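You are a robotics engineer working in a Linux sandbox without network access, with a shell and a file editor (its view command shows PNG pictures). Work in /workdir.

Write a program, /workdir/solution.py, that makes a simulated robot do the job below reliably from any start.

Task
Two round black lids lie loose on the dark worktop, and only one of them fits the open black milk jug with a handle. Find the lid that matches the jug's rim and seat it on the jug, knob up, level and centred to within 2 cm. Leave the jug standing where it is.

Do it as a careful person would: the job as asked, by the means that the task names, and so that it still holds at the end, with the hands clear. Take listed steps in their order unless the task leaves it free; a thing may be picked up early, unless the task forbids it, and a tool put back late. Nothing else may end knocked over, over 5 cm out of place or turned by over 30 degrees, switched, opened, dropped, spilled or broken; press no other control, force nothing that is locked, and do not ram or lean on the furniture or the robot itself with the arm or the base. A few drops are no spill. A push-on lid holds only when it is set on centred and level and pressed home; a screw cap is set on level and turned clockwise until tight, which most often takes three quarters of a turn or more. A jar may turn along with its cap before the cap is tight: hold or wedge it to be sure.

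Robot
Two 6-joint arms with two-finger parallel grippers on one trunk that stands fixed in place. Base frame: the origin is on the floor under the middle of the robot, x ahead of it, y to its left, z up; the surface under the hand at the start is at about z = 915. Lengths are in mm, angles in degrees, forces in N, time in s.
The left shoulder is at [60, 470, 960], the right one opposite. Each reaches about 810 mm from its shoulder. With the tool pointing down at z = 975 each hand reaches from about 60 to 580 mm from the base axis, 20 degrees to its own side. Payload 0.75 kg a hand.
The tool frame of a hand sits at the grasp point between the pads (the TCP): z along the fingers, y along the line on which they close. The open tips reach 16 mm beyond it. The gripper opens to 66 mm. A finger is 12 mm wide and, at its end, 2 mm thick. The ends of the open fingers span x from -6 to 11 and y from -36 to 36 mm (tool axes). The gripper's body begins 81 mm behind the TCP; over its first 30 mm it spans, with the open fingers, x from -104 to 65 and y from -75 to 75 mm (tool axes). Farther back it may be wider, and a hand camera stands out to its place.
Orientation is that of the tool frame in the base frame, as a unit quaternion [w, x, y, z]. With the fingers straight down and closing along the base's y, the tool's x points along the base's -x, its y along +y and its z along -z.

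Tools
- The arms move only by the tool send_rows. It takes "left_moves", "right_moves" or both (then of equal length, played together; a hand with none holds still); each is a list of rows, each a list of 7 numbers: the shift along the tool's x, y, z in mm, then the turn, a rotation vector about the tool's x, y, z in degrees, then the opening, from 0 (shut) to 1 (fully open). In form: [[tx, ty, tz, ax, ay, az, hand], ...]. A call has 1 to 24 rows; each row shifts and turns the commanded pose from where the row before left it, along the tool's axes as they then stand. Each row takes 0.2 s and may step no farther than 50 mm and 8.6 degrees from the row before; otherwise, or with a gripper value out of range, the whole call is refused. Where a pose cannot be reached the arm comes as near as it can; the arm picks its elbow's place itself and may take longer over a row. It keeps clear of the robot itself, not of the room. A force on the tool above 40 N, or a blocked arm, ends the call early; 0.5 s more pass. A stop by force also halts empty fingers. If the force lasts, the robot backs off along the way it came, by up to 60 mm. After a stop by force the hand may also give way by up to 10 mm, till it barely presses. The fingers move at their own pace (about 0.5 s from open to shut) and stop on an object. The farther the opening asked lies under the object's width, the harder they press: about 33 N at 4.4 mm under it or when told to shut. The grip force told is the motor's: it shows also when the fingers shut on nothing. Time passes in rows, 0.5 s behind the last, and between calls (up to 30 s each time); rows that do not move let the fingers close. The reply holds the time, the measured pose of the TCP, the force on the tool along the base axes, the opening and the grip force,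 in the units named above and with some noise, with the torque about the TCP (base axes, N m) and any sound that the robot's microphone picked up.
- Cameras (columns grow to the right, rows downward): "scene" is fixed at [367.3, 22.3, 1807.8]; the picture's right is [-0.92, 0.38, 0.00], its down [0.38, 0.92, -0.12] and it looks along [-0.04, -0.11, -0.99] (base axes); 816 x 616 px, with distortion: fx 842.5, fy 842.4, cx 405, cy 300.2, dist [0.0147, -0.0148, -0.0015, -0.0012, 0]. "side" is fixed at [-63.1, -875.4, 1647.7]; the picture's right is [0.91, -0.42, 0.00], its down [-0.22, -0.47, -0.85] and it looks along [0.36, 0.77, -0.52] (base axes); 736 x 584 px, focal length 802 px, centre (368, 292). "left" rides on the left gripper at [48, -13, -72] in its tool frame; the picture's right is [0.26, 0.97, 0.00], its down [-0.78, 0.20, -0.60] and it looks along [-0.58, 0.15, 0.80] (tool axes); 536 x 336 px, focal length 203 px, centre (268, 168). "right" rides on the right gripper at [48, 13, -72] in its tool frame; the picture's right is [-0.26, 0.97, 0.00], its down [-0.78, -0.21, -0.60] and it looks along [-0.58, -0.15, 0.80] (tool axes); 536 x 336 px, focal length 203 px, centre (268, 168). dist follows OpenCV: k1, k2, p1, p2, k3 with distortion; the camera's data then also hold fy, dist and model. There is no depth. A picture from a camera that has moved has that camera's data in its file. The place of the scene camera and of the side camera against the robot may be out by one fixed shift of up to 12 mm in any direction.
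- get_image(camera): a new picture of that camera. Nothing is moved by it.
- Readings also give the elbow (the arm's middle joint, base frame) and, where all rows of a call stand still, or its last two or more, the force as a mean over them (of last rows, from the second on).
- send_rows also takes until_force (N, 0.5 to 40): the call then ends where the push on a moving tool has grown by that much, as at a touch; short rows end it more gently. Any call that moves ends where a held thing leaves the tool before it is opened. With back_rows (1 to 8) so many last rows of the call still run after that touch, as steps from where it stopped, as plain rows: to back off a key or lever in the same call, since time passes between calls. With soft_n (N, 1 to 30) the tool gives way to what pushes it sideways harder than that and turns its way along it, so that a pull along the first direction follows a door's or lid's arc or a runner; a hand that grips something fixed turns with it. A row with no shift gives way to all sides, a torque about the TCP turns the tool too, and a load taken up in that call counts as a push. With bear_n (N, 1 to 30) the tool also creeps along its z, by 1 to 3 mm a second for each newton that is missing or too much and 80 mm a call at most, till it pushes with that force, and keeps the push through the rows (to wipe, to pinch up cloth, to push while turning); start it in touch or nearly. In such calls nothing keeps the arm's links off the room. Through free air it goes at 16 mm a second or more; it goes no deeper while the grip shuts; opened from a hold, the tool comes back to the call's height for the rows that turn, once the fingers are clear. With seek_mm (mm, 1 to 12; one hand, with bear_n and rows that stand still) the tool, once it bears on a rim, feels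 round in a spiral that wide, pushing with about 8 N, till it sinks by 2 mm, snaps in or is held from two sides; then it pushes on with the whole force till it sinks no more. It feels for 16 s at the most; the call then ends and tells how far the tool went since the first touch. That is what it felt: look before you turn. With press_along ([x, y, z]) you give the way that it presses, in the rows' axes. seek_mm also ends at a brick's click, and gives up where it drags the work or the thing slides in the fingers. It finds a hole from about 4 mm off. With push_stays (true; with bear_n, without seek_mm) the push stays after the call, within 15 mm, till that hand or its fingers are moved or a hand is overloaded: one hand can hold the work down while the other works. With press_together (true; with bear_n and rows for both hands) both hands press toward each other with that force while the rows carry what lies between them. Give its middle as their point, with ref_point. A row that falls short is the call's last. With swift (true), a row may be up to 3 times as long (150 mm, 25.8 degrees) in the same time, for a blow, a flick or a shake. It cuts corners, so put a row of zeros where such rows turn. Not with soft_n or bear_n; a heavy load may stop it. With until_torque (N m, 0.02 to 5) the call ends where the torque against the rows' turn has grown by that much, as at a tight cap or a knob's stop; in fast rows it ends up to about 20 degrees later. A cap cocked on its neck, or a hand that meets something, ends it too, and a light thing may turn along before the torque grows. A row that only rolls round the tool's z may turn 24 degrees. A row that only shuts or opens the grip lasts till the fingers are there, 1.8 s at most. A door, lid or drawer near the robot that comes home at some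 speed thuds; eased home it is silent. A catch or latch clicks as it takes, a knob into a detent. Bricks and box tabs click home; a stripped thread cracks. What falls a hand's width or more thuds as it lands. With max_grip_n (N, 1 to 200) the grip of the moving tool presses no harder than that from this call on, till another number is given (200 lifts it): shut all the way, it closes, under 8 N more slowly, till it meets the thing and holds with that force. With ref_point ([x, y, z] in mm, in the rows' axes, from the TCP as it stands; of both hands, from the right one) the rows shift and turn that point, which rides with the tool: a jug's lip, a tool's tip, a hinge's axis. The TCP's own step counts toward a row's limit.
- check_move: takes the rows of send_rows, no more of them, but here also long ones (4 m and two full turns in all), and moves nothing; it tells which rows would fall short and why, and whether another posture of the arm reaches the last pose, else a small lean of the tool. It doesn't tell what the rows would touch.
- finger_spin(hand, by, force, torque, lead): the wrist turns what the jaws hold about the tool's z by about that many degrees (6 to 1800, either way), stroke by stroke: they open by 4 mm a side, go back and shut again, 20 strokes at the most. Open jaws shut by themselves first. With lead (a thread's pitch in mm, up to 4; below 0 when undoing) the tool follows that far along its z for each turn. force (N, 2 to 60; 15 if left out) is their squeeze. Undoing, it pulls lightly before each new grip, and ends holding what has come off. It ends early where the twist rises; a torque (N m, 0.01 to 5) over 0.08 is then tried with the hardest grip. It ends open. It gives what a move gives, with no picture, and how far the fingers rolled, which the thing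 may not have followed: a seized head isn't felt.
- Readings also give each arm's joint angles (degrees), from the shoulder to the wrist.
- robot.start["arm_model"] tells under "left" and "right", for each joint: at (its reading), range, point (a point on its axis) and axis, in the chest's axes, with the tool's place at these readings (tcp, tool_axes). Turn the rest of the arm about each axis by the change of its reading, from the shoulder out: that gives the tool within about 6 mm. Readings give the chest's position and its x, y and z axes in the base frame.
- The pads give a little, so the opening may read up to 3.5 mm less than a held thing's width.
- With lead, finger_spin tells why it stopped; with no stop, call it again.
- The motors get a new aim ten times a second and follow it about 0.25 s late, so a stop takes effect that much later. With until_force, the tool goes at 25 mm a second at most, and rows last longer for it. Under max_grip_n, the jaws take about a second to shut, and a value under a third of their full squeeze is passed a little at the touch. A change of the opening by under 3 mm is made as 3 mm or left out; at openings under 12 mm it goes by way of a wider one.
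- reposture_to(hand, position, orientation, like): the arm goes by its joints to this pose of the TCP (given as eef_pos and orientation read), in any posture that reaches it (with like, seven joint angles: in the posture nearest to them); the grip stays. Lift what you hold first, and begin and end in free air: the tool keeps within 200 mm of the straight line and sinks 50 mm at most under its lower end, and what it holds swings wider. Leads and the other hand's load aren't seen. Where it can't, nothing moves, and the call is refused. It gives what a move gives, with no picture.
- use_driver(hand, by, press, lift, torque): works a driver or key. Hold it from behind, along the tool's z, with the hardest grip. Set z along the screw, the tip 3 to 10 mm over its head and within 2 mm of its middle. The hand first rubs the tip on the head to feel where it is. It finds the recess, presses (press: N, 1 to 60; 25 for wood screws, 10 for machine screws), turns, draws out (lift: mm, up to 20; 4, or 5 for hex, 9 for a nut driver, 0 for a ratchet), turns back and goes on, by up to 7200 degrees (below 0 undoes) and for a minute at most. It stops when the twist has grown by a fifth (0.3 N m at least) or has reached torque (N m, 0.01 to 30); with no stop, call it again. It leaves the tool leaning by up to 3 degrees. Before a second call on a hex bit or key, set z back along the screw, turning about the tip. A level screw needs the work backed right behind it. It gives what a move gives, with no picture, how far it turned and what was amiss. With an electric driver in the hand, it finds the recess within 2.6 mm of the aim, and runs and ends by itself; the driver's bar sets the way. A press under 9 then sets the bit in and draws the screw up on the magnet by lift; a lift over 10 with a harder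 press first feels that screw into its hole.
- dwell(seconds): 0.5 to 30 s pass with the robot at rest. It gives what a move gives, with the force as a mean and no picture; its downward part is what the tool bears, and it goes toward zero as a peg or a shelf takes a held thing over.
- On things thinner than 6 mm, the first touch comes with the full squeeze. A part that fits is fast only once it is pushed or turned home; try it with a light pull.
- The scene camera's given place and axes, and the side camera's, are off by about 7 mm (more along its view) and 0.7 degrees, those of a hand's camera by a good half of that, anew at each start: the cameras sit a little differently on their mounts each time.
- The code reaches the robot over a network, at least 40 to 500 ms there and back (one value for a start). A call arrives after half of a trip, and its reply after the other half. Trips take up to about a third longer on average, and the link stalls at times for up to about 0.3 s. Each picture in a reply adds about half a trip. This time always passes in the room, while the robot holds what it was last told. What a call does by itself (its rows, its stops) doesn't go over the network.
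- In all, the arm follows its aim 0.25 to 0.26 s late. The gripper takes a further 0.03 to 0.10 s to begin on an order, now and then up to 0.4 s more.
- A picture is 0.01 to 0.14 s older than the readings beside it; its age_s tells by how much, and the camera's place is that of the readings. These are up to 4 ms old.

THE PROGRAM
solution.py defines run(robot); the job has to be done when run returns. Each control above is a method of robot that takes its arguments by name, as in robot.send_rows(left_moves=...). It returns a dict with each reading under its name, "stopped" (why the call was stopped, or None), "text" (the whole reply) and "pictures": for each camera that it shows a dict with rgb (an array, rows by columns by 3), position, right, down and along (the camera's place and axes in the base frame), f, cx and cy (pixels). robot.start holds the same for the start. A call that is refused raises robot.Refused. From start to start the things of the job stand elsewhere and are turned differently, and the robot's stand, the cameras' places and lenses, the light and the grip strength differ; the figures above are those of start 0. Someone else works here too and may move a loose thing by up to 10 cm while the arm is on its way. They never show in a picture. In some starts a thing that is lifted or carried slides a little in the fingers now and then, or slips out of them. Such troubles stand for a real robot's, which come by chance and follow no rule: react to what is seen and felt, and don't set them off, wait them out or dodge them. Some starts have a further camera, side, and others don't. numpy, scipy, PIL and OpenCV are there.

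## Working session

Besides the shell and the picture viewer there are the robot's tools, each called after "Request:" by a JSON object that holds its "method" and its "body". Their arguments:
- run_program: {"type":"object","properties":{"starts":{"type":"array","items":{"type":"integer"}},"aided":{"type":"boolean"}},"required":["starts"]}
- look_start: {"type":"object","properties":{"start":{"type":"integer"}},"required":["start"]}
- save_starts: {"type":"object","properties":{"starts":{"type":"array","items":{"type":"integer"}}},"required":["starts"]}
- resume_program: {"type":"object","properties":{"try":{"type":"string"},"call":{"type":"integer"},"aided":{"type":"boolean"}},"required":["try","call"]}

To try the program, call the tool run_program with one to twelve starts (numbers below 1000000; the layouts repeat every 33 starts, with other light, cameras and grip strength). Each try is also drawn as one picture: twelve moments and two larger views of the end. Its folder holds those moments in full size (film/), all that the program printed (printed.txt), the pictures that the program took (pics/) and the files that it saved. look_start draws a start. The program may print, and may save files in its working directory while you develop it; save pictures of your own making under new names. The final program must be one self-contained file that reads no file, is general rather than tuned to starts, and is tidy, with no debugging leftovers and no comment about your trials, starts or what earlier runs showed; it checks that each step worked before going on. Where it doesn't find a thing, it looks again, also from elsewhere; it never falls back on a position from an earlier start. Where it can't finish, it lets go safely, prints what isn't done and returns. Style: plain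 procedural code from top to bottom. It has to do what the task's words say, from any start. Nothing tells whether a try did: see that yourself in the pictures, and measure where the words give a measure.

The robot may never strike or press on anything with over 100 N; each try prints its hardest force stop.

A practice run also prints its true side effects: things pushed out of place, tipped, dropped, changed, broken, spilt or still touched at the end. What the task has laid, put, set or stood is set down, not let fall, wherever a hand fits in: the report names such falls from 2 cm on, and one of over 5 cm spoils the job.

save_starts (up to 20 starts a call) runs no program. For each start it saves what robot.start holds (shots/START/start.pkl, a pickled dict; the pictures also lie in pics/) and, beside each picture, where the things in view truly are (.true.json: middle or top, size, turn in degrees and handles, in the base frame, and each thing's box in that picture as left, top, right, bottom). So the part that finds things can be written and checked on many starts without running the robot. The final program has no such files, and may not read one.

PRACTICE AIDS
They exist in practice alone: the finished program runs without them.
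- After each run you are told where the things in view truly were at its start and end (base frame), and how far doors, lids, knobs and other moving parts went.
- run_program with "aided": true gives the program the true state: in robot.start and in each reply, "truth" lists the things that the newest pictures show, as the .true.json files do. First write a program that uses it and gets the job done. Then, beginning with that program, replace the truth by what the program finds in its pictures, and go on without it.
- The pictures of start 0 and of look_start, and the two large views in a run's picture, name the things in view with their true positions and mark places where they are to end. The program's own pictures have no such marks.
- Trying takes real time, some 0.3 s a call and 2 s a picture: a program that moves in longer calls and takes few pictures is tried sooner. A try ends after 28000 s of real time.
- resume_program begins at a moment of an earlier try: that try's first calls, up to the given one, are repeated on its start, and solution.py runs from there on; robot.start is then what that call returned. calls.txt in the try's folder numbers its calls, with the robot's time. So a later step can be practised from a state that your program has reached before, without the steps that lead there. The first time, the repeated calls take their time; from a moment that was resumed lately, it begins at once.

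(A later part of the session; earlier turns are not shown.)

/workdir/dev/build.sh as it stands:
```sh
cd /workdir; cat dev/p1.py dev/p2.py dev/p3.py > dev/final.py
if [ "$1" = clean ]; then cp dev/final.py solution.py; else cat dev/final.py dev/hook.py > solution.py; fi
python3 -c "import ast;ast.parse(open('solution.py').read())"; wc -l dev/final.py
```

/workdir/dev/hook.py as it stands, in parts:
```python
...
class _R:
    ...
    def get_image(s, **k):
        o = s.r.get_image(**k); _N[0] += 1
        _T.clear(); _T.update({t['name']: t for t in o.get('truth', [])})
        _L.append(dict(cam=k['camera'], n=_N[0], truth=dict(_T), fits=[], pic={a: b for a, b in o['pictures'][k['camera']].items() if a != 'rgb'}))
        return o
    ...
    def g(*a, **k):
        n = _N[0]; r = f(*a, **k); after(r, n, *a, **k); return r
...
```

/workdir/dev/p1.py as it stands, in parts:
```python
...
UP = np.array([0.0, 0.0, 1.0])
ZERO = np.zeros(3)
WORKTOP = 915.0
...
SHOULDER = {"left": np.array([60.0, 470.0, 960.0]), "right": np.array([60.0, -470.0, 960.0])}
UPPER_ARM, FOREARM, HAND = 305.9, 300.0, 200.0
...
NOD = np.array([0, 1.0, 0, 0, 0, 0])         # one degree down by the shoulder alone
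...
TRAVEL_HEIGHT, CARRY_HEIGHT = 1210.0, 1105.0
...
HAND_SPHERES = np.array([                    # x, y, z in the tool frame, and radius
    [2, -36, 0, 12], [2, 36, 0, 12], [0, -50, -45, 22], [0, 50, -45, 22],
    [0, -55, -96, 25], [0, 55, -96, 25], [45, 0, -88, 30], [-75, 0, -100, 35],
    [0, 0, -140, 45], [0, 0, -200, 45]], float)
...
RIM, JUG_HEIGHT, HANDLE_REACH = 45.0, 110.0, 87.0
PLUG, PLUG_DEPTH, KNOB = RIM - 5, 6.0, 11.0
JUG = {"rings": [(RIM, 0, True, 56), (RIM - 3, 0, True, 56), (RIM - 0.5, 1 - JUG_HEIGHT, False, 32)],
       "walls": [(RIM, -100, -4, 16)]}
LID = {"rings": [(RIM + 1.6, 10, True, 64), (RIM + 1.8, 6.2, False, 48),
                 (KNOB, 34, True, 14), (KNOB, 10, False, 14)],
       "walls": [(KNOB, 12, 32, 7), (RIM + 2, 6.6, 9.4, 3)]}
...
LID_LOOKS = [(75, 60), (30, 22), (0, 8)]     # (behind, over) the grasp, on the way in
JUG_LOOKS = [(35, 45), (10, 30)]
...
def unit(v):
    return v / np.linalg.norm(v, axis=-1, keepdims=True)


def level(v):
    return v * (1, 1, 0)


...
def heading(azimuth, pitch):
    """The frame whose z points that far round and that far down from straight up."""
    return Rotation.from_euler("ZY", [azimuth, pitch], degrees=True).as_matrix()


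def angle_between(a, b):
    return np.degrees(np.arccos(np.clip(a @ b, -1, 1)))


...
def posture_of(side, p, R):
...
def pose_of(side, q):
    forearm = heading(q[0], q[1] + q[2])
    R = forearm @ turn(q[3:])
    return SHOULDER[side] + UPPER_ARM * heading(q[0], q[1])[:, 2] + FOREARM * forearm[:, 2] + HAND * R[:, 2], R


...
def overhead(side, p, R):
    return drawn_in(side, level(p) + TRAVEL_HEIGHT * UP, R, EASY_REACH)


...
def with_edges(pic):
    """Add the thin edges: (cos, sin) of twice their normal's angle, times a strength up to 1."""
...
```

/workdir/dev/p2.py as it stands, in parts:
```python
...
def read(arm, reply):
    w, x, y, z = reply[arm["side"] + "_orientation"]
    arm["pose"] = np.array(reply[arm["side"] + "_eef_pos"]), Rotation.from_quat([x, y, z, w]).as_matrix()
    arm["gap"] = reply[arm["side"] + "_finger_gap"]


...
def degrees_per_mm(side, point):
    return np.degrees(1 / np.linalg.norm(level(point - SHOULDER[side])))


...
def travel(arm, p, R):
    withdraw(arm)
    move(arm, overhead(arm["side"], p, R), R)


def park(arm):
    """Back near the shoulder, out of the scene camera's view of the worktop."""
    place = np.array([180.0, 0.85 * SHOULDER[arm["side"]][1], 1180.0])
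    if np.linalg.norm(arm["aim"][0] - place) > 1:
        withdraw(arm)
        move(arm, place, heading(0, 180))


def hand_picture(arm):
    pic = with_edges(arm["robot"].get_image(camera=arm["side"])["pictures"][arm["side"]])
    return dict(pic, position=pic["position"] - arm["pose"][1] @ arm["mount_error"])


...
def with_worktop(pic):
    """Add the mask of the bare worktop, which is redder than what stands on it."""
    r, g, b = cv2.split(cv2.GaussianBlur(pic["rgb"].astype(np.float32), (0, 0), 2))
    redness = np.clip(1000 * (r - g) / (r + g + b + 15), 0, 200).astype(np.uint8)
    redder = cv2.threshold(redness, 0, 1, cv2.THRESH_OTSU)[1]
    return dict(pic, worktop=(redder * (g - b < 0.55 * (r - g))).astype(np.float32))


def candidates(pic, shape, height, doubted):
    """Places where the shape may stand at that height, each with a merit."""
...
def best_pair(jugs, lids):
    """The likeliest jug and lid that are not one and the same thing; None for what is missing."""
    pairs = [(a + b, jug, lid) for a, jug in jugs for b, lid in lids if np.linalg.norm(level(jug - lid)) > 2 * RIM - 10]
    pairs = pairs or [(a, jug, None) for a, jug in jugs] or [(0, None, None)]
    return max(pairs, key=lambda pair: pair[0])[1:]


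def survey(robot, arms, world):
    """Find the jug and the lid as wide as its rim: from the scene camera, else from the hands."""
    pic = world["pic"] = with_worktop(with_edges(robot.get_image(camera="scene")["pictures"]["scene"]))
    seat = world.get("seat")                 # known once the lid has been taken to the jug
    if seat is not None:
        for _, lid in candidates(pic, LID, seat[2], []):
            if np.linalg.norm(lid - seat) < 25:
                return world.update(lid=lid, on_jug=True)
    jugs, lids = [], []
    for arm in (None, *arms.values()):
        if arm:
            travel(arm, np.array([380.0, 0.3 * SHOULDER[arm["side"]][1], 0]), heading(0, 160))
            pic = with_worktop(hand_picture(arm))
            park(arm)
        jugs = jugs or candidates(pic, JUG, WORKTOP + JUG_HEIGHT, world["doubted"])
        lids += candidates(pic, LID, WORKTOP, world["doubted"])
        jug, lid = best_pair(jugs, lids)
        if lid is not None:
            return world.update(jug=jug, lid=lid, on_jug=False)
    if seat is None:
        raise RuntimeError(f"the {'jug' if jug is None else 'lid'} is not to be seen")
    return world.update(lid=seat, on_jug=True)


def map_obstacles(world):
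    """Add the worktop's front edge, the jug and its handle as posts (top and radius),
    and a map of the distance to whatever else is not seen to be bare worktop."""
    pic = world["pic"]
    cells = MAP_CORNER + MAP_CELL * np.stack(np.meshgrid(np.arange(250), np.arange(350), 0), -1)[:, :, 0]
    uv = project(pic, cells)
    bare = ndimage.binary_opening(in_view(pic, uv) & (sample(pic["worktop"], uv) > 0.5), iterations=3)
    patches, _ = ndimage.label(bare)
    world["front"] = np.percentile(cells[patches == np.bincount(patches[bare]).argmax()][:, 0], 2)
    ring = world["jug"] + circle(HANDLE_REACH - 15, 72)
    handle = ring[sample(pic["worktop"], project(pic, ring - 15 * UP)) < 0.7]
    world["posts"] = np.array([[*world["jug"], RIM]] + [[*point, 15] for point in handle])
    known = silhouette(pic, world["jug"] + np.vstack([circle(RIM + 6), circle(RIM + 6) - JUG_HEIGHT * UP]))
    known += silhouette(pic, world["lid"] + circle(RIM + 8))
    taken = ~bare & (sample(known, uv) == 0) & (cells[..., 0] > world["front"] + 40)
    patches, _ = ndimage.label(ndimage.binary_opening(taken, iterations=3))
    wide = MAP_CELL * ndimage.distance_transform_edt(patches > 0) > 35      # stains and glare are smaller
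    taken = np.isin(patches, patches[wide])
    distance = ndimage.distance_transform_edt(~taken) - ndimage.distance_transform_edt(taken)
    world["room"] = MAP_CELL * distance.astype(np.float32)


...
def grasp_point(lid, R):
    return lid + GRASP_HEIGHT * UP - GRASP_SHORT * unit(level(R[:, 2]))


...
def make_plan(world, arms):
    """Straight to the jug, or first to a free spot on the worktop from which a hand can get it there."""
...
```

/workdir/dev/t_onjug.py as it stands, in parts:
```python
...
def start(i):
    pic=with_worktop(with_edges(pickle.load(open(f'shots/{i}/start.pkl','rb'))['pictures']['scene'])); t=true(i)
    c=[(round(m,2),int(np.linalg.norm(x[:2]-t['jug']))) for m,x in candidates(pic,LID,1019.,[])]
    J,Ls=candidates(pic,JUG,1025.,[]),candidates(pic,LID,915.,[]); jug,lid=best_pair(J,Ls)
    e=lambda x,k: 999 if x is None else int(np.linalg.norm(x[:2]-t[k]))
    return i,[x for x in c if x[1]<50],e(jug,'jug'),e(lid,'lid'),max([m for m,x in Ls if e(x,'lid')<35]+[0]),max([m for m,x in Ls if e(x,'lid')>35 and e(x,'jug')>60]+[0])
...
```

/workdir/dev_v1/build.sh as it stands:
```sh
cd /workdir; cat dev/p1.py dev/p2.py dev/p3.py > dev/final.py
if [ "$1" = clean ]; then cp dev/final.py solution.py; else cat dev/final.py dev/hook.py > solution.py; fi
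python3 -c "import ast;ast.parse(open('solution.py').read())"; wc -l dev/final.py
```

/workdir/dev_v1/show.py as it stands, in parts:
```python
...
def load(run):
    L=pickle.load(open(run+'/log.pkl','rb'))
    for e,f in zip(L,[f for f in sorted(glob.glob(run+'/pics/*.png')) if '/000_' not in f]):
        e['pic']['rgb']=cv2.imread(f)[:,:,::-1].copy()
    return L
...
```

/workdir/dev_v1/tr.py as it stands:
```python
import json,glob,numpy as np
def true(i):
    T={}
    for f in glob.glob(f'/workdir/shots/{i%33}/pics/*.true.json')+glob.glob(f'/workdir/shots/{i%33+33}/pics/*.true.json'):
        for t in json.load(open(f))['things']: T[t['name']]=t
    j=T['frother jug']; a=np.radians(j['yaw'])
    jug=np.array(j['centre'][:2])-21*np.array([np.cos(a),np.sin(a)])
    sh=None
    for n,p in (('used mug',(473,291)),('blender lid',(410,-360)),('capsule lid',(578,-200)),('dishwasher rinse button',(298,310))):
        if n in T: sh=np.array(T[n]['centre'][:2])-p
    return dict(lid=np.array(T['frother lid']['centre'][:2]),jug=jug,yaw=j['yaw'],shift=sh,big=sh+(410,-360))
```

```bash
cd /workdir; cat > dev/t_plan3.py <<'E'
import sys,os,pickle,time; sys.path.insert(0,'dev')
exec(open('dev/p1.py').read()+open('dev/p2.py').read())
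from tr import true
from multiprocessing import Pool
def boxd(c,lo,hi): return np.linalg.norm(np.maximum(np.maximum(lo-c,c-hi),0),axis=-1)
def clear(t,side,poses,jug=True,lid=False):
    C=[]
    for p,R in poses:
        q=posture_of(side,p,R); f=-HAND*R[:,2]-np.outer([70,140],heading(q[0],q[1]+q[2])[:,2])
        C.append(p+np.vstack([HAND_SPHERES[:,:3]@R.T,f]))
    c=np.array(C); r=np.r_[HAND_SPHERES[:,3],35,35]; sh=np.r_[t['shift'],0]
    m=min((boxd(c,sh+[524,-260,915],sh+[830,-140,1147])-r).min(),(boxd(c,sh+[490,-260,915],sh+[830,-140,945])-r).min())
    def cyl(xy,R_,top): return (np.hypot(np.maximum(np.linalg.norm(c[...,:2]-xy,axis=-1)-R_,0),np.maximum(c[...,2]-top,0))-r).min()
    a=np.radians(t['yaw'])
    j=min(cyl(t['jug'],45,1025),cyl(t['jug']+72*np.array([np.cos(a),np.sin(a)]),15,1015)) if jug else 99
    return round(min(m,99)),round(min(j,99))
def line(side,a,b): return [pose_of(side,q) for q in np.linspace(posture_of(side,*a),posture_of(side,*b),12)]
def job(k):
    i,rep=k
    s=pickle.load(open(f'shots/{i}/start.pkl','rb')); pic=with_worktop(with_edges(s['pictures']['scene']))
    jug,lid=best_pair(candidates(pic,JUG,1025.,[]),candidates(pic,LID,915.,[])); t=true(i)
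    if lid is None or np.linalg.norm(lid[:2]-t['lid'])>35: return [f'{i} no lid']
    sh=np.r_[t['jug'],1025]-jug; w=dict(pic=dict(pic,position=pic['position']+sh),jug=jug+sh,lid=lid+sh); map_obstacles(w); out=[]; rng=np.random.default_rng(i)
    arms={s:dict(side=s,offset=ZERO,tilt=np.eye(3)) for s in SHOULDER}; a=np.radians(t['yaw'])
    for n in range(rep):
        while n:
            b=rng.uniform(0,7); w['lid']=lid+sh+rng.uniform(50,100)*np.array([np.cos(b),np.sin(b),0]); S=np.r_[t['shift'],0]
            if (boxd(w['lid'],S+[490,-260,915],S+[830,-140,945])>55 and np.linalg.norm(w['lid'][:2]-t['jug'])>105 and np.linalg.norm(w['lid'][:2]-t['jug']-72*np.array([np.cos(a),np.sin(a)]))>70 and w['lid'][0]>335+S[0]): break
        t0=time.time()
        try: p=make_plan(w,arms)
        except RuntimeError as e: out.append(f"{i}.{n} {w['lid'][:2].round()} {e}"); continue
        dt=time.time()-t0; side=p['arm']['side']; R=p['pick_R']; g=grasp_point(w['lid'],R); so=lambda g,R,b,r:(g-b*unit(level(R[:,2]))+r*UP,R)
        looks=[so(g,R,*x) for x in LID_LOOKS+[(0,0)]]; park=(np.array([180,.85*SHOULDER[side][1],1180]),heading(0,180)); over=(overhead(side,*looks[0]),R)
        up=pose_of(side,posture_of(side,g,R)-NOD*(CARRY_HEIGHT-g[2])*degrees_per_mm(side,g))
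        c1=clear(t,side,line(side,park,over)+line(side,over,looks[0])+looks+line(side,(g,R),up))
        R2=p['put_R']; g2=grasp_point(p['target'],R2); l2=so(g2,R2,0,160) if p['relay'] else so(g2,R2,*JUG_LOOKS[0])
        up2=pose_of(side,posture_of(side,g2,R2)-NOD*(CARRY_HEIGHT-g2[2])*degrees_per_mm(side,g2)); o2=(overhead(side,*up2),up2[1])
        carry=line(side,up,l2); low=min(x[0][2] for x in carry); front=min(x[0][0] for x in carry)-285-t['shift'][0]
        c2=clear(t,side,carry+line(side,l2,(g2,R2))+line(side,up2,o2)+line(side,o2,park),p['relay'])
        def desc(x,R):
            q=posture_of(side,grasp_point(x,R),R); return f"sw {(np.degrees(np.arctan2(R[1,2],R[0,2]))-np.degrees(np.arctan2(*(x-SHOULDER[side])[1::-1]))):.0f} el {q[2]:.0f}"
        out.append((min(*c1,*c2),p['relay'],low,front,dt,f"{i}.{n} {w['lid'][:2].round()} {side} t {180-angle_between(R[:,2],UP):.0f} cost {p['cost']:.1f} {'RELAY'+str(p['target'][:2]) if p['relay'] else ''} pick {desc(w['lid'],R)} {c1} put {desc(p['target'],R2)} {c2}"))
    return out
if __name__=='__main__':
    with Pool(2) as p: R=sum(p.map(job,[(i,int(sys.argv[1])) for i in list(range(33))+[35,37]]),[])
    for r in R:
        if isinstance(r,str): print(r)
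        elif r[0]<12 or (len(sys.argv)>2 and '.0 [' in r[5][:6]): print(r[5])
    R=[r for r in R if not isinstance(r,str)]
    print(len(R),'relays',sum(r[1] for r in R),'lowest',min(r[2] for r in R),'front',min(r[3] for r in R),'time',max(r[4] for r in R))
E
OMP_NUM_THREADS=1 python3 dev/t_plan3.py 6 all
```

```text
0.0 [ 367. -172.] right t 55 cost 2.7  pick sw -32 el 117 (99, 99) put sw -40 el 53 (47, 99)
1.0 [536. -66.] right t 58 cost 2.3  pick sw -40 el 65 (10, 52) put sw 0 el 36 (14, 99)
1.5 [577.  -9.] right t 58 cost 1.9  pick sw -16 el 56 (6, 35) put sw 0 el 36 (6, 99)
2.0 [ 436. -222.] right t 55 cost 0.7  pick sw -16 el 119 (99, 99) put sw -24 el 44 (46, 99)
3.0 [484. -34.] left t 55 cost 1.1  pick sw 48 el 40 (99, 54) put sw -0 el 87 (99, 99)
4.0 [ 549. -218.] right t 61 cost 8.7  pick sw -56 el 75 (67, 72) put sw 0 el 58 (99, 99)
5.0 [ 522. -179.] right t 61 cost 2.6  pick sw -24 el 98 (99, 99) put sw 0 el 31 (99, 99)
6.0 [ 546. -126.] right t 55 cost 3.6 RELAY[525. -50.] pick sw -16 el 85 (75, 99) put sw -16 el 76 (91, 99)
7.0 [ 436. -136.] left t 55 cost 0.4  pick sw 8 el 47 (99, 41) put sw 24 el 83 (99, 99)
8.0 [ 488. -165.] right t 55 cost 0.1  pick sw -16 el 102 (83, 83) put sw 0 el 64 (99, 99)
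9.0 [ 325. -147.] right t 55 cost 2.9  pick sw -16 el 125 (99, 99) put sw -16 el 28 (84, 99)
10.0 [ 491. -134.] left t 55 cost 0.6  pick sw 0 el 32 (67, 45) put sw 16 el 80 (99, 99)
11.0 [ 457. -177.] right t 55 cost 0.1  pick sw -16 el 110 (99, 77) put sw -0 el 61 (99, 99)
12.0 [ 417. -129.] left t 55 cost 0.7  pick sw 0 el 55 (99, 99) put sw 32 el 80 (99, 99)
13.0 [ 429. -127.] right t 55 cost 0.3  pick sw -16 el 107 (87, 97) put sw 0 el 63 (99, 99)
14.0 [ 516. -108.] left t 55 cost 0.5  pick sw 8 el 34 (69, 37) put sw 16 el 49 (99, 99)
15.0 [424. -27.] left t 55 cost 0.2  pick sw -16 el 79 (99, 89) put sw 16 el 54 (99, 99)
16.0 [ 391. -134.] left t 55 cost 0.9  pick sw 0 el 58 (63, 52) put sw 40 el 89 (99, 99)
17.0 [ 372. -180.] right t 55 cost 0.4  pick sw -16 el 124 (99, 99) put sw 8 el 45 (97, 99)
18.0 [ 482. -202.] right t 61 cost 4.0  pick sw -16 el 111 (99, 99) put sw 0 el 19 (99, 99)
19.0 [ 460. -210.] right t 61 cost 11.1 RELAY[475.  25.] pick sw -56 el 94 (99, 99) put sw -16 el 74 (99, 76)
20.0 [ 460. -102.] left t 55 cost 1.2  pick sw 0 el 54 (99, 73) put sw -0 el 26 (99, 99)
21.0 [498. -46.] left t 61 cost 21.2  pick sw 48 el 35 (40, 21) put sw 24 el 91 (70, 99)
21.2 [574. -11.] left t 61 cost 35.2  pick sw 48 el 8 (49, -6) put sw 24 el 91 (70, 99)
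21.3 [545.  -8.] left t 55 cost 24.7  pick sw 48 el 26 (59, -15) put sw 24 el 87 (80, 99)
21.4 [579. -71.] left t 55 cost 42.4  pick sw 16 el 18 (25, 3) put sw 24 el 87 (39, 99)
21.5 [560. -20.] left t 61 cost 26.5  pick sw 48 el 16 (46, -2) put sw 24 el 91 (64, 99)
22.0 [324. -89.] right t 55 cost 48.6  pick sw -56 el 96 (99, 99) put sw -24 el 26 (76, 99)
23.0 [460. -98.] right t 61 cost 6.0  pick sw -16 el 101 (99, 99) put sw -24 el 28 (20, 99)
24.0 [523. -44.] left t 55 cost 0.5  pick sw 0 el 57 (99, 78) put sw -0 el 32 (99, 99)
25.0 [ 478. -191.] right t 55 cost 0.4  pick sw -24 el 105 (99, 99) put sw -0 el 60 (99, 99)
26.0 [ 464. -134.] right t 55 cost 0.1  pick sw -16 el 102 (99, 99) put sw 0 el 46 (99, 99)
27.0 [ 476. -211.] right t 55 cost 1.1  pick sw -40 el 100 (99, 99) put sw 0 el 54 (99, 99)
28.0 [ 509. -128.] left t 55 cost 1.3  pick sw -0 el 28 (44, 41) put sw 16 el 93 (86, 99)
29.0 [510. -81.] left t 55 cost 6.5  pick sw 0 el 49 (90, 99) put sw 40 el 21 (99, 99)
30.0 [526. -96.] left t 55 cost 0.7  pick sw 16 el 32 (99, 28) put sw 8 el 77 (99, 99)
31.0 [396. -38.] left t 55 cost 0.2  pick sw 16 el 81 (99, 53) put sw 8 el 75 (99, 99)
32.0 [431. -44.] right t 55 cost 0.2  pick sw -16 el 93 (99, 83) put sw 0 el 38 (99, 99)
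35.0 [ 439. -219.] right t 55 cost 8.7 RELAY[475.  75.] pick sw -40 el 108 (99, 99) put sw -16 el 56 (99, 25)
37.0 [ 550. -215.] right t 55 cost 2.0  pick sw -48 el 79 (71, 86) put sw 0 el 51 (99, 99)
210 relays 13 lowest 1083.2081094093396 front 18.932262813977786 time 4.072386741638184
```

```bash
cd /workdir; python3 - <<'E'
s=open('dev/p2.py').read()
a=s.index('def survey('); b=s.index('def map_obstacles(')
s=s[:a]+'''def lid_on_jug(pic, seat):
    """The lid's place if the jug looks more lidded than open, else None."""
    merits = [(0, None)] + candidates(pic, LID, seat[2], [])
    merits = [(merit, lid) for merit, lid in merits if lid is None or np.linalg.norm(lid - seat) < 25]
    merits += [(merit, None) for merit, jug in candidates(pic, JUG, seat[2] + PLUG_DEPTH, [])
               if np.linalg.norm(jug - seat) < 25]
    return max(merits, key=lambda pair: pair[0])[1]


def survey(robot, arms, world):
    """Find the jug and the lid as wide as its rim: from the scene camera, else from the hands."""
    pic = world["pic"] = with_worktop(with_edges(robot.get_image(camera="scene")["pictures"]["scene"]))
    seat = world.get("seat")                 # known once the lid has been taken to the jug
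    world["lid"] = None if seat is None else lid_on_jug(pic, seat)
    world["on_jug"] = world["lid"] is not None
    if world["on_jug"]:
        return
    jugs, lids = [], []
    for arm in (None, *arms.values()):
        if arm:
            travel(arm, np.array([380.0, 0.3 * SHOULDER[arm["side"]][1], 0]), heading(0, 160))
            pic = with_worktop(hand_picture(arm))
            park(arm)
        jugs = jugs or candidates(pic, JUG, WORKTOP + JUG_HEIGHT, world["doubted"])
        lids += candidates(pic, LID, WORKTOP, world["doubted"])
        jug, lid = best_pair(jugs, lids)
        if lid is not None:
            world.update(jug=jug, lid=lid)
            return
    if seat is None:
        raise RuntimeError(f"the {'jug' if jug is None else 'lid'} is not to be seen")
    world.update(lid=seat, on_jug=True)


'''+s[b:]
open('dev/p2.py','w').write(s)
E
sh dev/build.sh
```

```text
787 dev/final.py
```

Request:
{"method": "run_program", "body": {"starts": [46,6,19,1], "aided": true}}

```text
start 46: the program ran to its end; ended at 90 s after 56 calls; force stops 0; side effects: none; picture: runs/014_start46/film.png
truly, at the start (base frame, mm): frother lid middle [430.0, -129.0, 932.0], turned 127.0 degrees; frother jug middle [415.0, 66.0, 970.0], turned 148.0 degrees; frother whisk middle [433.0, 55.0, 929.0], turned to 0.0 degrees (shut 0.0, open 360.0); used mug middle [523.0, 291.0, 961.0], turned 40.0 degrees; blender lid middle [460.0, -360.0, 934.0], turned 0.0 degrees; capsule lid middle [628.0, -200.0, 1147.0], turned to -0.0 degrees (shut 0.0, open 100.0); dishwasher rinse button middle [348.0, 310.0, 830.0], slid to -0.0 (shut 0.0, open 2.0); dishwasher wash button middle [348.0, 360.0, 830.0], slid to -0.0 (shut 0.0, open 2.0)
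truly, at the end (base frame, mm): frother lid middle [434.0, 55.0, 1036.0], turned 162.0 degrees; frother jug middle [415.0, 66.0, 970.0], turned 148.0 degrees; blender lid middle [460.0, -360.0, 934.0], turned 0.0 degrees; dishwasher wash button middle [348.0, 360.0, 830.0], slid to -0.0 (shut 0.0, open 2.0); dishwasher rinse button middle [348.0, 310.0, 830.0], slid to -0.0 (shut 0.0, open 2.0); used mug middle [523.0, 291.0, 961.0], turned 40.0 degrees
truly, parts that move: frother whisk turns from 0 (shut) to 360 (open) degrees: 0 at the start, 0 to 0 on the way, -0 at the end; capsule lid turns from 0 (shut) to 100 (open) degrees: -0 at the start, -0 to -0 on the way, -0 at the end; dishwasher rinse button slides from 0 (shut) to 2 (open) mm: -0 at the start, -0 to -0 on the way, -0 at the end; dishwasher wash button slides from 0 (shut) to 2 (open) mm: -0 at the start, -0 to -0 on the way, -0 at the end; frother button slides from 0 (shut) to 2 (open) mm: -0 at the start, -0 to -0 on the way, -0 at the end; pot cupboard left door turns from 0 (shut) to 88 (open) degrees: 0 at the start, 0 to 0 on the way, 0 at the end
survey 3 [ 440.6   65.4 1025. ] [ 436.2 -117.9  915. ] False lid [430.0, -129.0, 932.0] tilt 0 jug [432.8  54.9] z 970.0 tilt 0
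gauged right [ -9.  -16.9  11.4] [4.7 4.4 0. ]
plan right t 55 cost 0.2  az 24 el 106 -> az 59 el 65
lined up 23 calls h 11.8 miss [-0.8  0.7] tilt 0.1 0.35 0.56 slid 1
depth 50 3.0 tilt 1.3 (1036.0, 0)
depth 52 3.0 tilt 2.0 (1036.0, 0)
survey 56 [ 440.6   65.4 1025. ] [ 442.   66. 1019.] True lid [434.0, 55.0, 1036.0] tilt 0 jug [432.8  54.9] z 970.0 tilt 0
The lid is seated on the jug.
time 89.3 calls 56 pics 11 stops 0

start 6: the program ran to its end; ended at 246 s after 155 calls; force stops 17, the hardest at 57 N; side effects: none; picture: runs/014_start6/film.png
truly, at the start (base frame, mm): frother lid middle [550.0, -125.0, 932.0], turned -23.0 degrees; frother jug middle [595.0, 126.0, 970.0], turned -21.0 degrees; frother whisk middle [576.0, 134.0, 929.0], turned to 0.0 degrees (shut 0.0, open 360.0); fridge door middle [420.0, -977.0, 1223.0], turned to -0.0 degrees (shut 0.0, open 105.0); milk bottle middle [510.0, -700.0, 902.0], turned -90.0 degrees; lemonade bottle middle [508.0, -840.0, 933.0], turned -98.0 degrees
truly, at the end (base frame, mm): frother lid middle [577.0, 134.0, 1036.0], turned 37.0 degrees; frother jug middle [595.0, 126.0, 970.0], turned -21.0 degrees
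truly, parts that move: frother whisk turns from 0 (shut) to 360 (open) degrees: 0 at the start, 0 to 0 on the way, 0 at the end; fridge door turns from 0 (shut) to 105 (open) degrees: -0 at the start, -0 to -0 on the way, -0 at the end; capsule lid turns from 0 (shut) to 100 (open) degrees: -0 at the start, -0 to -0 on the way, -0 at the end; short coffee button slides from 0 (shut) to 2 (open) mm: -0 at the start, -0 to -0 on the way, -0 at the end; long coffee button slides from 0 (shut) to 2 (open) mm: -0 at the start, -0 to -0 on the way, -0 at the end; frother button slides from 0 (shut) to 2 (open) mm: -0 at the start, -0 to -0 on the way, -0 at the end; pot cupboard left door turns from 0 (shut) to 88 (open) degrees: 0 at the start, 0 to 0 on the way, 0 at the end
clearing the hands, the right arm was stopped in row 6 (right hand): the force on the tool passed its limit at 40 N (the readings are from after the stop); the commanded pose is now the measured one.
STOPPED 15 right in row  ): the force on the tool passed its limit at 40 el 82.5
STOPPED 16 right in row  ): the force on the tool passed its limit at 40 el 82.7
While clearing the hands, the right arm was stopped in row 5 (right hand): the force on the tool passed its limit at 40 N (the readings are from after the stop); the commanded pose is now the measured one.
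survey 17 [ 580.2  135.  1025. ] [ 551.2 -124.9  915. ] False lid [550.0, -125.0, 932.0] tilt 0 jug [575.4 133.5] z 970.0 tilt 0
STOPPED 18 right in row  ): the force on the tool passed its limit at 57 el 82.4
STOPPED 19 right in row  ): the force on the tool passed its limit at 49 el 82.4
Looking again, as the right arm was stopped in row 4 (right hand): the force on the tool passed its limit at 49 N (the readings are from after the stop); the commanded pose is now the measured one.
STOPPED 20 right in row  ): the force on the tool passed its limit at 40 el 82.9
STOPPED 21 right in row  ): the arm was blocked (hand on something outsi el 83.60000000000001
While clearing the hands, the right arm was stopped in row 9 (right hand): the arm was blocked (hand on something outside); the commanded pose is now the measured one.
survey 23 [ 580.2  135.1 1025. ] [ 551.1 -125.   915. ] False lid [550.0, -125.0, 932.0] tilt 0 jug [575.4 133.5] z 970.0 tilt 0
gauged right [ 9.  -9.4 -5.9] [2.1 2.4 0. ]
plan right t 55 cost 3.6 RELAY az 21 el 83 -> az 51 el 72
The right hand set the lid down at [550. -50.], in better reach.
survey 54 [ 580.2  135.  1025. ] [552.  -47.5 915. ] False lid [550.0, -48.0, 932.0] tilt 0 jug [575.4 133.5] z 970.0 tilt 0
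gauged left [-6.2 -4.9  4.4] [-0.9 -1.1  0. ]
plan left t 55 cost 0.4  az -38 el 48 -> az -9 el 66
Looking again, as the jug's rim is not to be seen under the lid.
survey 103 [ 580.2  135.  1025. ] [549.7 -49.2 915. ] False lid [548.0, -50.0, 932.0] tilt 0 jug [575.4 133.5] z 970.0 tilt 0
plan left t 55 cost 0.4  az -39 el 48 -> az -9 el 66
lined up 28 calls h 14.1 miss [-0.3  0.8] tilt 1.5 0.39 0.41 slid -3
depth 149 3.0 tilt 1.7 (1037.0, 2)
depth 151 4.5 tilt 0.8 (1036.0, 0)
survey 155 [ 580.2  135.  1025. ] [ 581.9  135.  1019. ] True lid [577.0, 134.0, 1036.0] tilt 0 jug [575.4 133.5] z 970.0 tilt 0
The lid is seated on the jug.
time 245.7 calls 155 pics 27 stops 18

start 19: the program ran to its end; ended at 228 s after 106 calls; force stops 5, the hardest at 40 N; side effects: none; picture: runs/014_start19/film.png
truly, at the start (base frame, mm): frother lid middle [459.0, -205.0, 932.0], turned 106.0 degrees; frother jug middle [617.0, 13.0, 970.0], turned 130.0 degrees; blender lid middle [510.0, -360.0, 934.0], turned 0.0 degrees; dishwasher wash button middle [398.0, 360.0, 830.0], slid to -0.0 (shut 0.0, open 2.0); dishwasher rinse button middle [398.0, 310.0, 830.0], slid to -0.0 (shut 0.0, open 2.0); used mug middle [573.0, 291.0, 961.0], turned 40.0 degrees; used plate middle [620.0, 500.0, 927.0], turned 40.0 degrees; capsule lid middle [678.0, -200.0, 1147.0], turned to -0.0 degrees (shut 0.0, open 100.0)
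truly, at the end (base frame, mm): frother lid middle [632.0, -3.0, 1036.0], turned 161.0 degrees; frother jug middle [617.0, 13.0, 970.0], turned 130.0 degrees; blender lid middle [510.0, -360.0, 934.0], turned 0.0 degrees
truly, parts that move: dishwasher wash button slides from 0 (shut) to 2 (open) mm: -0 at the start, -0 to -0 on the way, -0 at the end; dishwasher rinse button slides from 0 (shut) to 2 (open) mm: -0 at the start, -0 to -0 on the way, -0 at the end; capsule lid turns from 0 (shut) to 100 (open) degrees: -0 at the start, -0 to -0 on the way, -0 at the end; short coffee button slides from 0 (shut) to 2 (open) mm: -0 at the start, -0 to -0 on the way, -0 at the end; long coffee button slides from 0 (shut) to 2 (open) mm: -0 at the start, -0 to -0 on the way, -0 at the end; frother whisk turns from 0 (shut) to 360 (open) degrees: 0 at the start, 0 to 0 on the way, 0 at the end; frother button slides from 0 (shut) to 2 (open) mm: -0 at the start, -0 to -0 on the way, -0 at the end; pot cupboard right door turns from 0 (shut) to 88 (open) degrees: 0 at the start, 0 to 0 on the way, 0 at the end
survey 3 [ 620.8  -18.8 1025. ] [ 449.8 -225.5  915. ] False lid [459.0, -205.0, 932.0] tilt 0 jug [630.5  -3.1] z 970.0 tilt 0
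gauged right [ 8.7 16.7  0.2] [ 1.8 -0.7  0. ]
plan right t 61 cost 11.6 RELAY az -23 el 94 -> az 35 el 69
The right hand set the lid down at [475.  25.], in better reach.
survey 35 [ 620.8  -18.7 1025. ] [476.9  23.1 915. ] False lid [488.0, 40.0, 932.0] tilt 0 jug [630.5  -3.1] z 970.0 tilt 0
gauged left [10.  13.3 -5.4] [ 0.1 -0.1  0. ]
plan left t 61 cost 3.2  az -31 el 86 -> az -33 el 24
lined up 42 calls h 14.1 miss [0.1 0.1] tilt 1.5 0.40 0.64 slid 1
depth 100 4.4 tilt 0.5 (1037.0, 1)
depth 102 4.9 tilt 0.4 (1036.0, 0)
survey 106 [ 620.8  -18.7 1025. ] [ 622.9  -18.4 1019. ] True lid [632.0, -3.0, 1036.0] tilt 0 jug [630.5  -3.1] z 970.0 tilt 0
The lid is seated on the jug.
time 226.6 calls 106 pics 16 stops 5

start 1: the program ran to its end; ended at 87 s after 46 calls; force stops 0; side effects: none; picture: runs/014_start1/film.png
truly, at the start (base frame, mm): frother lid middle [536.0, -66.0, 932.0], turned -95.0 degrees; frother jug middle [446.0, 122.0, 970.0], turned -60.0 degrees; frother whisk middle [436.0, 140.0, 929.0], turned to 0.0 degrees (shut 0.0, open 360.0); used mug middle [473.0, 291.0, 961.0], turned 40.0 degrees; capsule lid middle [578.0, -200.0, 1147.0], turned to -0.0 degrees (shut 0.0, open 100.0); blender lid middle [410.0, -360.0, 934.0], turned 0.0 degrees; short coffee button middle [680.0, -174.0, 1142.0], slid to -0.0 (shut 0.0, open 2.0); frother button middle [623.0, 55.0, 935.0], slid to -0.0 (shut 0.0, open 2.0); capsule coffee machine middle [658.0, -200.0, 1027.0], turned -90.0 degrees; long coffee button middle [680.0, -226.0, 1142.0], slid to -0.0 (shut 0.0, open 2.0)
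truly, at the end (base frame, mm): frother lid middle [438.0, 141.0, 1036.0], turned -50.0 degrees; frother jug middle [447.0, 123.0, 970.0], turned -60.0 degrees; blender lid middle [410.0, -360.0, 934.0], turned 0.0 degrees; used mug middle [473.0, 291.0, 961.0], turned 40.0 degrees; used plate middle [520.0, 500.0, 927.0], turned 40.0 degrees; capsule lid middle [578.0, -200.0, 1147.0], turned to -0.0 degrees (shut 0.0, open 100.0)
truly, parts that move: frother whisk turns from 0 (shut) to 360 (open) degrees: 0 at the start, 0 to 0 on the way, -0 at the end; capsule lid turns from 0 (shut) to 100 (open) degrees: -0 at the start, -0 to -0 on the way, -0 at the end; short coffee button slides from 0 (shut) to 2 (open) mm: -0 at the start, -0 to -0 on the way, -0 at the end; frother button slides from 0 (shut) to 2 (open) mm: -0 at the start, -0 to -0 on the way, -0 at the end; long coffee button slides from 0 (shut) to 2 (open) mm: -0 at the start, -0 to -0 on the way, -0 at the end
survey 3 [ 425.8  138.3 1025. ] [526.  -67.9 915. ] False lid [536.0, -66.0, 932.0] tilt 0 jug [435.5 140.2] z 970.0 tilt 0
gauged right [ 22.3 -13.7  -2. ] [0.7 3.8 0. ]
plan right t 55 cost 2.2  az 1 el 63 -> az 53 el 31
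lined up 14 calls h 13.7 miss [ 0.4 -0.3] tilt 1.5 0.33 0.52 slid -3
depth 40 3.3 tilt 1.2 (1037.0, 1)
depth 42 4.3 tilt 0.9 (1036.0, 0)
survey 46 [ 425.8  138.3 1025. ] [ 427.1  139.6 1019. ] True lid [438.0, 141.0, 1036.0] tilt 0 jug [436.5 141.2] z 970.0 tilt 0
The lid is seated on the jug.
time 86.6 calls 46 pics 11 stops 0
```

```bash
cd /workdir; grep "#" runs/014_start6/log.txt | head -26 | cut -c1-150; python3 - <<'E'
import pickle,glob
import numpy as np
for i in range(33):
    s=pickle.load(open(f'shots/{i}/start.pkl','rb'))
    print(i,np.round(s['left_eef_pos']).astype(int),np.round(s['right_eef_pos']).astype(int),end=' | ' if i%3<2 else '\n')
s=pickle.load(open(f'shots/6/start.pkl','rb')); print(s['right_joint angles'],s['right_orientation'],[j['range'] for j in s['arm_model']['right']['joints']] if 'joints' in s['arm_model']['right'] else s['arm_model']['right'].keys())
E
```

```text
      #1 t4.3 left 16 [181.5, 400.0, 1180.4] gap 66.0 F [6.1, -6.2, 10.5] q [29.4, -35.5, 0.0, 97.4, 0.4, 117.7, 29.7]
      #2 t6.2 right 24 [269.7, -617.0, 1149.3] gap 66.0 F [-0.1, -0.4, 0.1] q [-32.9, -17.8, 0.0, 91.3, -2.8, 105.6, -23.3]
      #3 t8.0 right 24 [267.1, -612.6, 1150.0] gap 66.0 F [-1.2, -0.7, -0.9] q [-31.0, -18.3, 0.0, 91.7, -4.7, 106.2, -13.9]
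      #4 t9.3 right 22 [264.7, -607.8, 1150.4] gap 66.0 F [0.5, -0.5, 1.7] q [-29.1, -18.7, 0.0, 92.1, -6.4, 107.1, -5.0]
      #5 t10.9 right 24 [262.8, -604.6, 1150.6] gap 66.0 F [0.7, 0.5, 2.1] q [-27.4, -19.0, 0.0, 92.4, -7.9, 107.6, 2.6]
      #6 t12.2 right 21 [260.8, -600.4, 1151.4] gap 66.0 F [1.2, 1.2, 2.2] q [-25.8, -19.4, 0.0, 92.7, -9.1, 108.4, 9.4]
      #7 t14.0 right 24 [257.5, -593.6, 1152.7] gap 66.0 F [0.6, -0.1, 1.7] q [-23.9, -20.0, 0.0, 93.2, -10.1, 109.4, 16.3]
      #9 t18.3 right 24 [262.8, -598.5, 1154.9] gap 66.0 F [-2.5, -0.2, 3.0] q [-23.0, -20.1, 0.0, 92.9, -11.9, 107.7, 20.0]
      #10 t19.6 right 24 [265.1, -598.3, 1154.6] gap 66.0 F [0.1, -0.6, 3.5] q [-23.1, -20.1, 0.0, 92.9, -11.3, 107.1, 20.9]
      #11 t20.9 right 19 [262.7, -592.0, 1155.6] gap 66.0 F [0.7, -0.3, 2.3] q [-21.4, -20.5, 0.0, 93.2, -12.1, 108.0, 26.6]
      #12 t22.5 right 24 [262.2, -589.3, 1155.8] gap 66.0 F [0.9, -0.7, 2.1] q [-20.3, -20.6, 0.0, 93.2, -12.8, 108.6, 31.0]
      #13 t23.7 right 18 [260.1, -585.0, 1155.7] gap 66.0 F [-2.9, 1.2, -2.2] q [-19.2, -20.9, 0.0, 93.6, -13.0, 109.3, 35.2]
      #14 t25.3 right 24 [260.1, -582.5, 1155.6] gap 66.0 F [0.3, 0.1, 0.1] q [-18.3, -20.9, 0.0, 93.7, -13.5, 109.6, 38.8]
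      #15 t26.6 right 18 [259.0, -578.9, 1156.0] gap 66.0 F [1.0, 0.3, 1.2] q [-17.4, -21.1, 0.0, 93.8, -13.7, 110.3, 42.2]
      #16 t28.1 right 24 [258.6, -575.6, 1155.8] gap 66.0 F [-0.3, -0.1, -1.7] q [-16.4, -21.2, 0.0, 94.0, -14.0, 110.6, 45.6]
      #18 t32.0 right 24 [266.9, -578.9, 1155.9] gap 65.5 F [-3.7, -1.3, 2.8] q [-16.0, -20.7, 0.0, 93.7, -14.7, 108.8, 48.9]
      #19 t33.3 right 24 [267.3, -578.5, 1155.9] gap 65.8 F [-1.9, -1.1, 1.7] q [-15.9, -20.8, 0.0, 93.7, -14.5, 108.6, 49.4]
      #20 t34.6 right 17 [261.5, -568.1, 1160.6] gap 66.0 F [-3.7, 2.4, 0.2] q [-13.9, -22.6, 0.0, 94.2, -14.3, 109.4, 52.3]
      #21 t36.9 right 24 [253.0, -535.8, 1170.0] gap 66.0 F [-1.3, 2.0, 3.3] q [-7.1, -26.5, 0.0, 94.9, -12.8, 110.8, 55.0]
      #22 t40.4 right 14 [184.7, -399.1, 1179.9] gap 66.0 F [7.7, 3.1, 10.3] q [30.3, -34.6, 0.0, 97.0, -0.6, 118.0, 30.6]
      #24 t48.5 right 20 [429.0, -46.8, 1200.1] gap 66.0 F [-12.2, -14.6, -11.2] q [49.0, 9.8, 0.0, 66.0, -0.2, 50.7, -0.1]
      #25 t50.5 right 7 [474.3, 7.6, 1102.2] gap 66.0 F [-8.5, -8.8, -1.2] q [49.1, 22.8, 0.0, 65.9, 0.0, 37.6, -0.4]
      #27 t53.6 right 7 [466.0, -3.0, 1159.2] gap 66.0 F [12.1, 16.2, 5.9] q [49.0, 18.0, 0.0, 65.4, 0.0, 37.4, -0.5]
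      #28 t54.8 right 3 [455.9, -14.8, 1182.1] gap 66.0 F [6.5, 6.6, -2.0] q [49.0, 15.1, 0.0, 65.4, 0.0, 40.1, -0.5]
      #29 t56.9 right 8 [494.1, -157.7, 1191.7] gap 66.0 F [15.2, 13.3, 9.2] q [41.9, 6.4, 0.0, 71.2, -20.6, 54.5, 28.0]
      #30 t60.1 right 13 [488.3, -166.2, 993.9] gap 66.0 F [1.5, 2.8, 6.3] q [41.7, 8.8, 0.0, 107.6, -53.8, 20.9, 68.0]
0 [ 282   72 1148] [ 287 -208 1177] | 1 [ 267  114 1149] [ 282  -69 1148] | 2 [ 300  470 1158] [ 272 -228 1150]
3 [ 267  115 1149] [ 276  -89 1148] | 4 [ 300  470 1158] [ 311 -170 1149] | 5 [ 279   79 1148] [ 296 -195 1173]
6 [ 276   92 1148] [ 255 -650 1147] | 7 [ 275   96 1148] [ 260 -128 1148] | 8 [ 300  470 1158] [ 310 -172 1148]
9 [ 275   93 1148] [ 259 -131 1148] | 10 [ 279   81 1148] [ 186 -704 1152] | 11 [ 281   75 1148] [ 289 -205 1150]
12 [ 296  196 1170] [ 279  -80 1148] | 13 [ 276   90 1148] [ 259 -130 1148] | 14 [ 275   96 1148] [ 305 -181 1149]
15 [ 271  105 1148] [ 274  -98 1149] | 16 [ 258  132 1150] [ 260 -129 1149] | 17 [ 285   63 1148] [ 303 -184 1149]
18 [ 268  111 1148] [ 263 -124 1149] | 19 [ 300  470 1158] [ 280 -217 1149] | 20 [ 276   91 1148] [ 264 -120 1149]
21 [ 258  133 1148] [ 281  -73 1148] | 22 [ 279   80 1148] [ 270 -104 1148] | 23 [ 281   75 1148] [ 290 -204 1149]
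24 [ 270  106 1148] [ 276  -92 1148] | 25 [ 282   73 1148] [ 289 -205 1149] | 26 [ 273  100 1148] [ 300 -189 1150]
27 [ 278   85 1148] [ 288 -205 1149] | 28 [ 274   95 1148] [ 193 -698 1146] | 29 [ 307  178 1148] [ 259 -130 1148]
30 [ 272  103 1148] [ 277  -88 1148] | 31 [ 266  118 1149] [ 268 -112 1148] | 32 [ 257  134 1149] [ 269 -108 1148]
[-42.7, -15.6, 0.0, 89.8, -0.1, 106.0, -42.4] [-0.001, 0.003, 1.0, 0.0] dict_keys(['at', 'range', 'point', 'axis', 'slides', 'tcp', 'tool_axes'])
```

View /workdir/runs/014_start6/film.png

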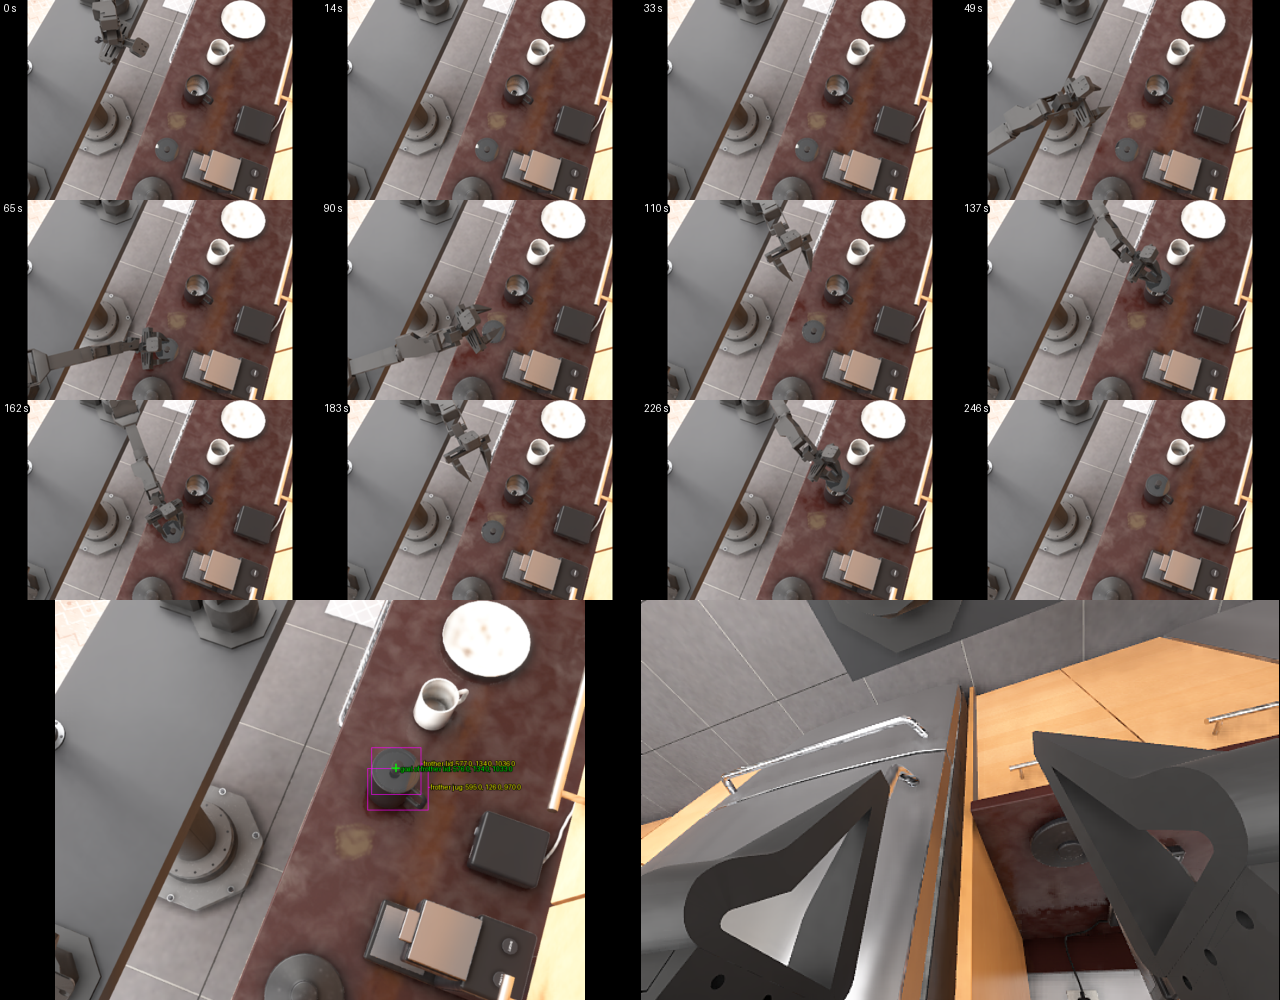

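```bash
cd /workdir; awk '/^plan left/{f++} f==2' runs/014_start6/log.txt | grep -v "^      #" | cut -c1-175 | head -40; python3 - <<'E'
import pickle
L=pickle.load(open('/workdir/runs/014_start6/log.pkl','rb')); print([(e['n'],e['cam'][0]) for e in L])
E
```

```text
plan left t 55 cost 0.4  az -38 el 48 -> az -9 el 66
  settle 2 calls tol 5.2 [ 2.5 -0.1 -1.4] bias [-0.5 -0.1  1.4  0.  -0.6 -0.2]
   fit 63 LID [544.1 -58.1 922.5] d [-1.8 -5.7  3.1] ax [-1.1  1.9] 0.48 lid [550.0, -48.0, 932.0] tilt 0 jug [575.4 133.5] z 970.0 tilt 0
  settle 2 calls tol 3.0 [-0.4 -0.2 -1.1] bias [-0.3 -0.3  0.9 -0.  -0.9  0.1]
   fit 66 LID [543.7 -56.8 921.4] d [-0.4  1.3 -1.1] ax [-1.1  2. ] 0.41 lid [550.0, -48.0, 932.0] tilt 0 jug [575.4 133.5] z 970.0 tilt 0
  settle 4 calls tol 1.5 [ 1.4 -0.   0. ] bias [-0.3 -0.7  2.2 -0.1 -1.1 -0. ]
   fit 71 LID [544.3 -56.5 920.4] d [ 0.7  0.3 -1. ] ax [-1.3  1.9] 0.44 lid [550.0, -48.0, 932.0] tilt 0 jug [575.4 133.5] z 970.0 tilt 0
  settle 1 calls tol 1.5 [0.4 0.  2.7] bias [-0.4 -0.8  2.7 -0.  -1.8  0.1]
picked 73 gap 20.4 held [23.  -0.  20.7]
  settle 3 calls tol 4.0 [-2.2  3.  -0.3] bias [-0.4 -0.1  1.1 -0.3 -0.8  0.1]
   fit 78 LID [ 537.   138.8 1067.4] ax [-0.   0.4] 0.38 lid [541.0, 147.0, 1078.0] tilt 1 jug [575.4 133.5] z 970.0 tilt 0
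   held [22.   0.3 18.9] slid 1.9 swung 1.6
   fit 78 JUG [ 573.6  125.3 1031.7] d [-0.4 -4.8  2.3] ax [-1.9  0.9] 0.51 lid [541.0, 147.0, 1078.0] tilt 1 jug [575.4 133.5] z 970.0 tilt 0
  settle 7 calls tol 0.7 [0.4 0.4 0.1] bias [-0.1 -0.5  1.5 -0.1 -0.9  0.5]
   fit 86 LID [ 572.8  126.6 1037.1] ax [-2.8  1. ] 0.42 lid [576.0, 135.0, 1048.0] tilt 1 jug [575.4 133.5] z 970.0 tilt 0
   held [27.4  0.6 22.7] slid -4.8 swung 0.8
   fit 86 JUG [ 573.6  125.3 1031.7] d [0. 0. 0.] ax [-1.9  0.9] 0.00 lid [576.0, 135.0, 1048.0] tilt 1 jug [575.4 133.5] z 970.0 tilt 0
  settle 1 calls tol 15.0 [ 5.5  0.1 -0.5] bias [-0.4 -2.5  3.   0.4 -2.  -0.1]
  settle 4 calls tol 4.0 [-1.4  0.7  5.2] bias [-0.3 -0.7  2.   0.2 -1.2  0. ]
survey 103 [ 580.2  135.  1025. ] [549.7 -49.2 915. ] False lid [548.0, -50.0, 932.0] tilt 0 jug [575.4 133.5] z 970.0 tilt 0
[(8, 's'), (17, 's'), (23, 's'), (26, 'r'), (31, 'r'), (34, 'r'), (36, 'r'), (54, 's'), (57, 'l'), (63, 'l'), (66, 'l'), (71, 'l'), (78, 'l'), (86, 'l'), (103, 's'), (106, 'l'), (108, 'l'), (110, 'l'), (119, 'l'), (122, 'l'), (135, 'l'), (138, 'l'), (143, 'l'), (147, 'l'), (149, 'l'), (151, 'l'), (155, 's')]
```

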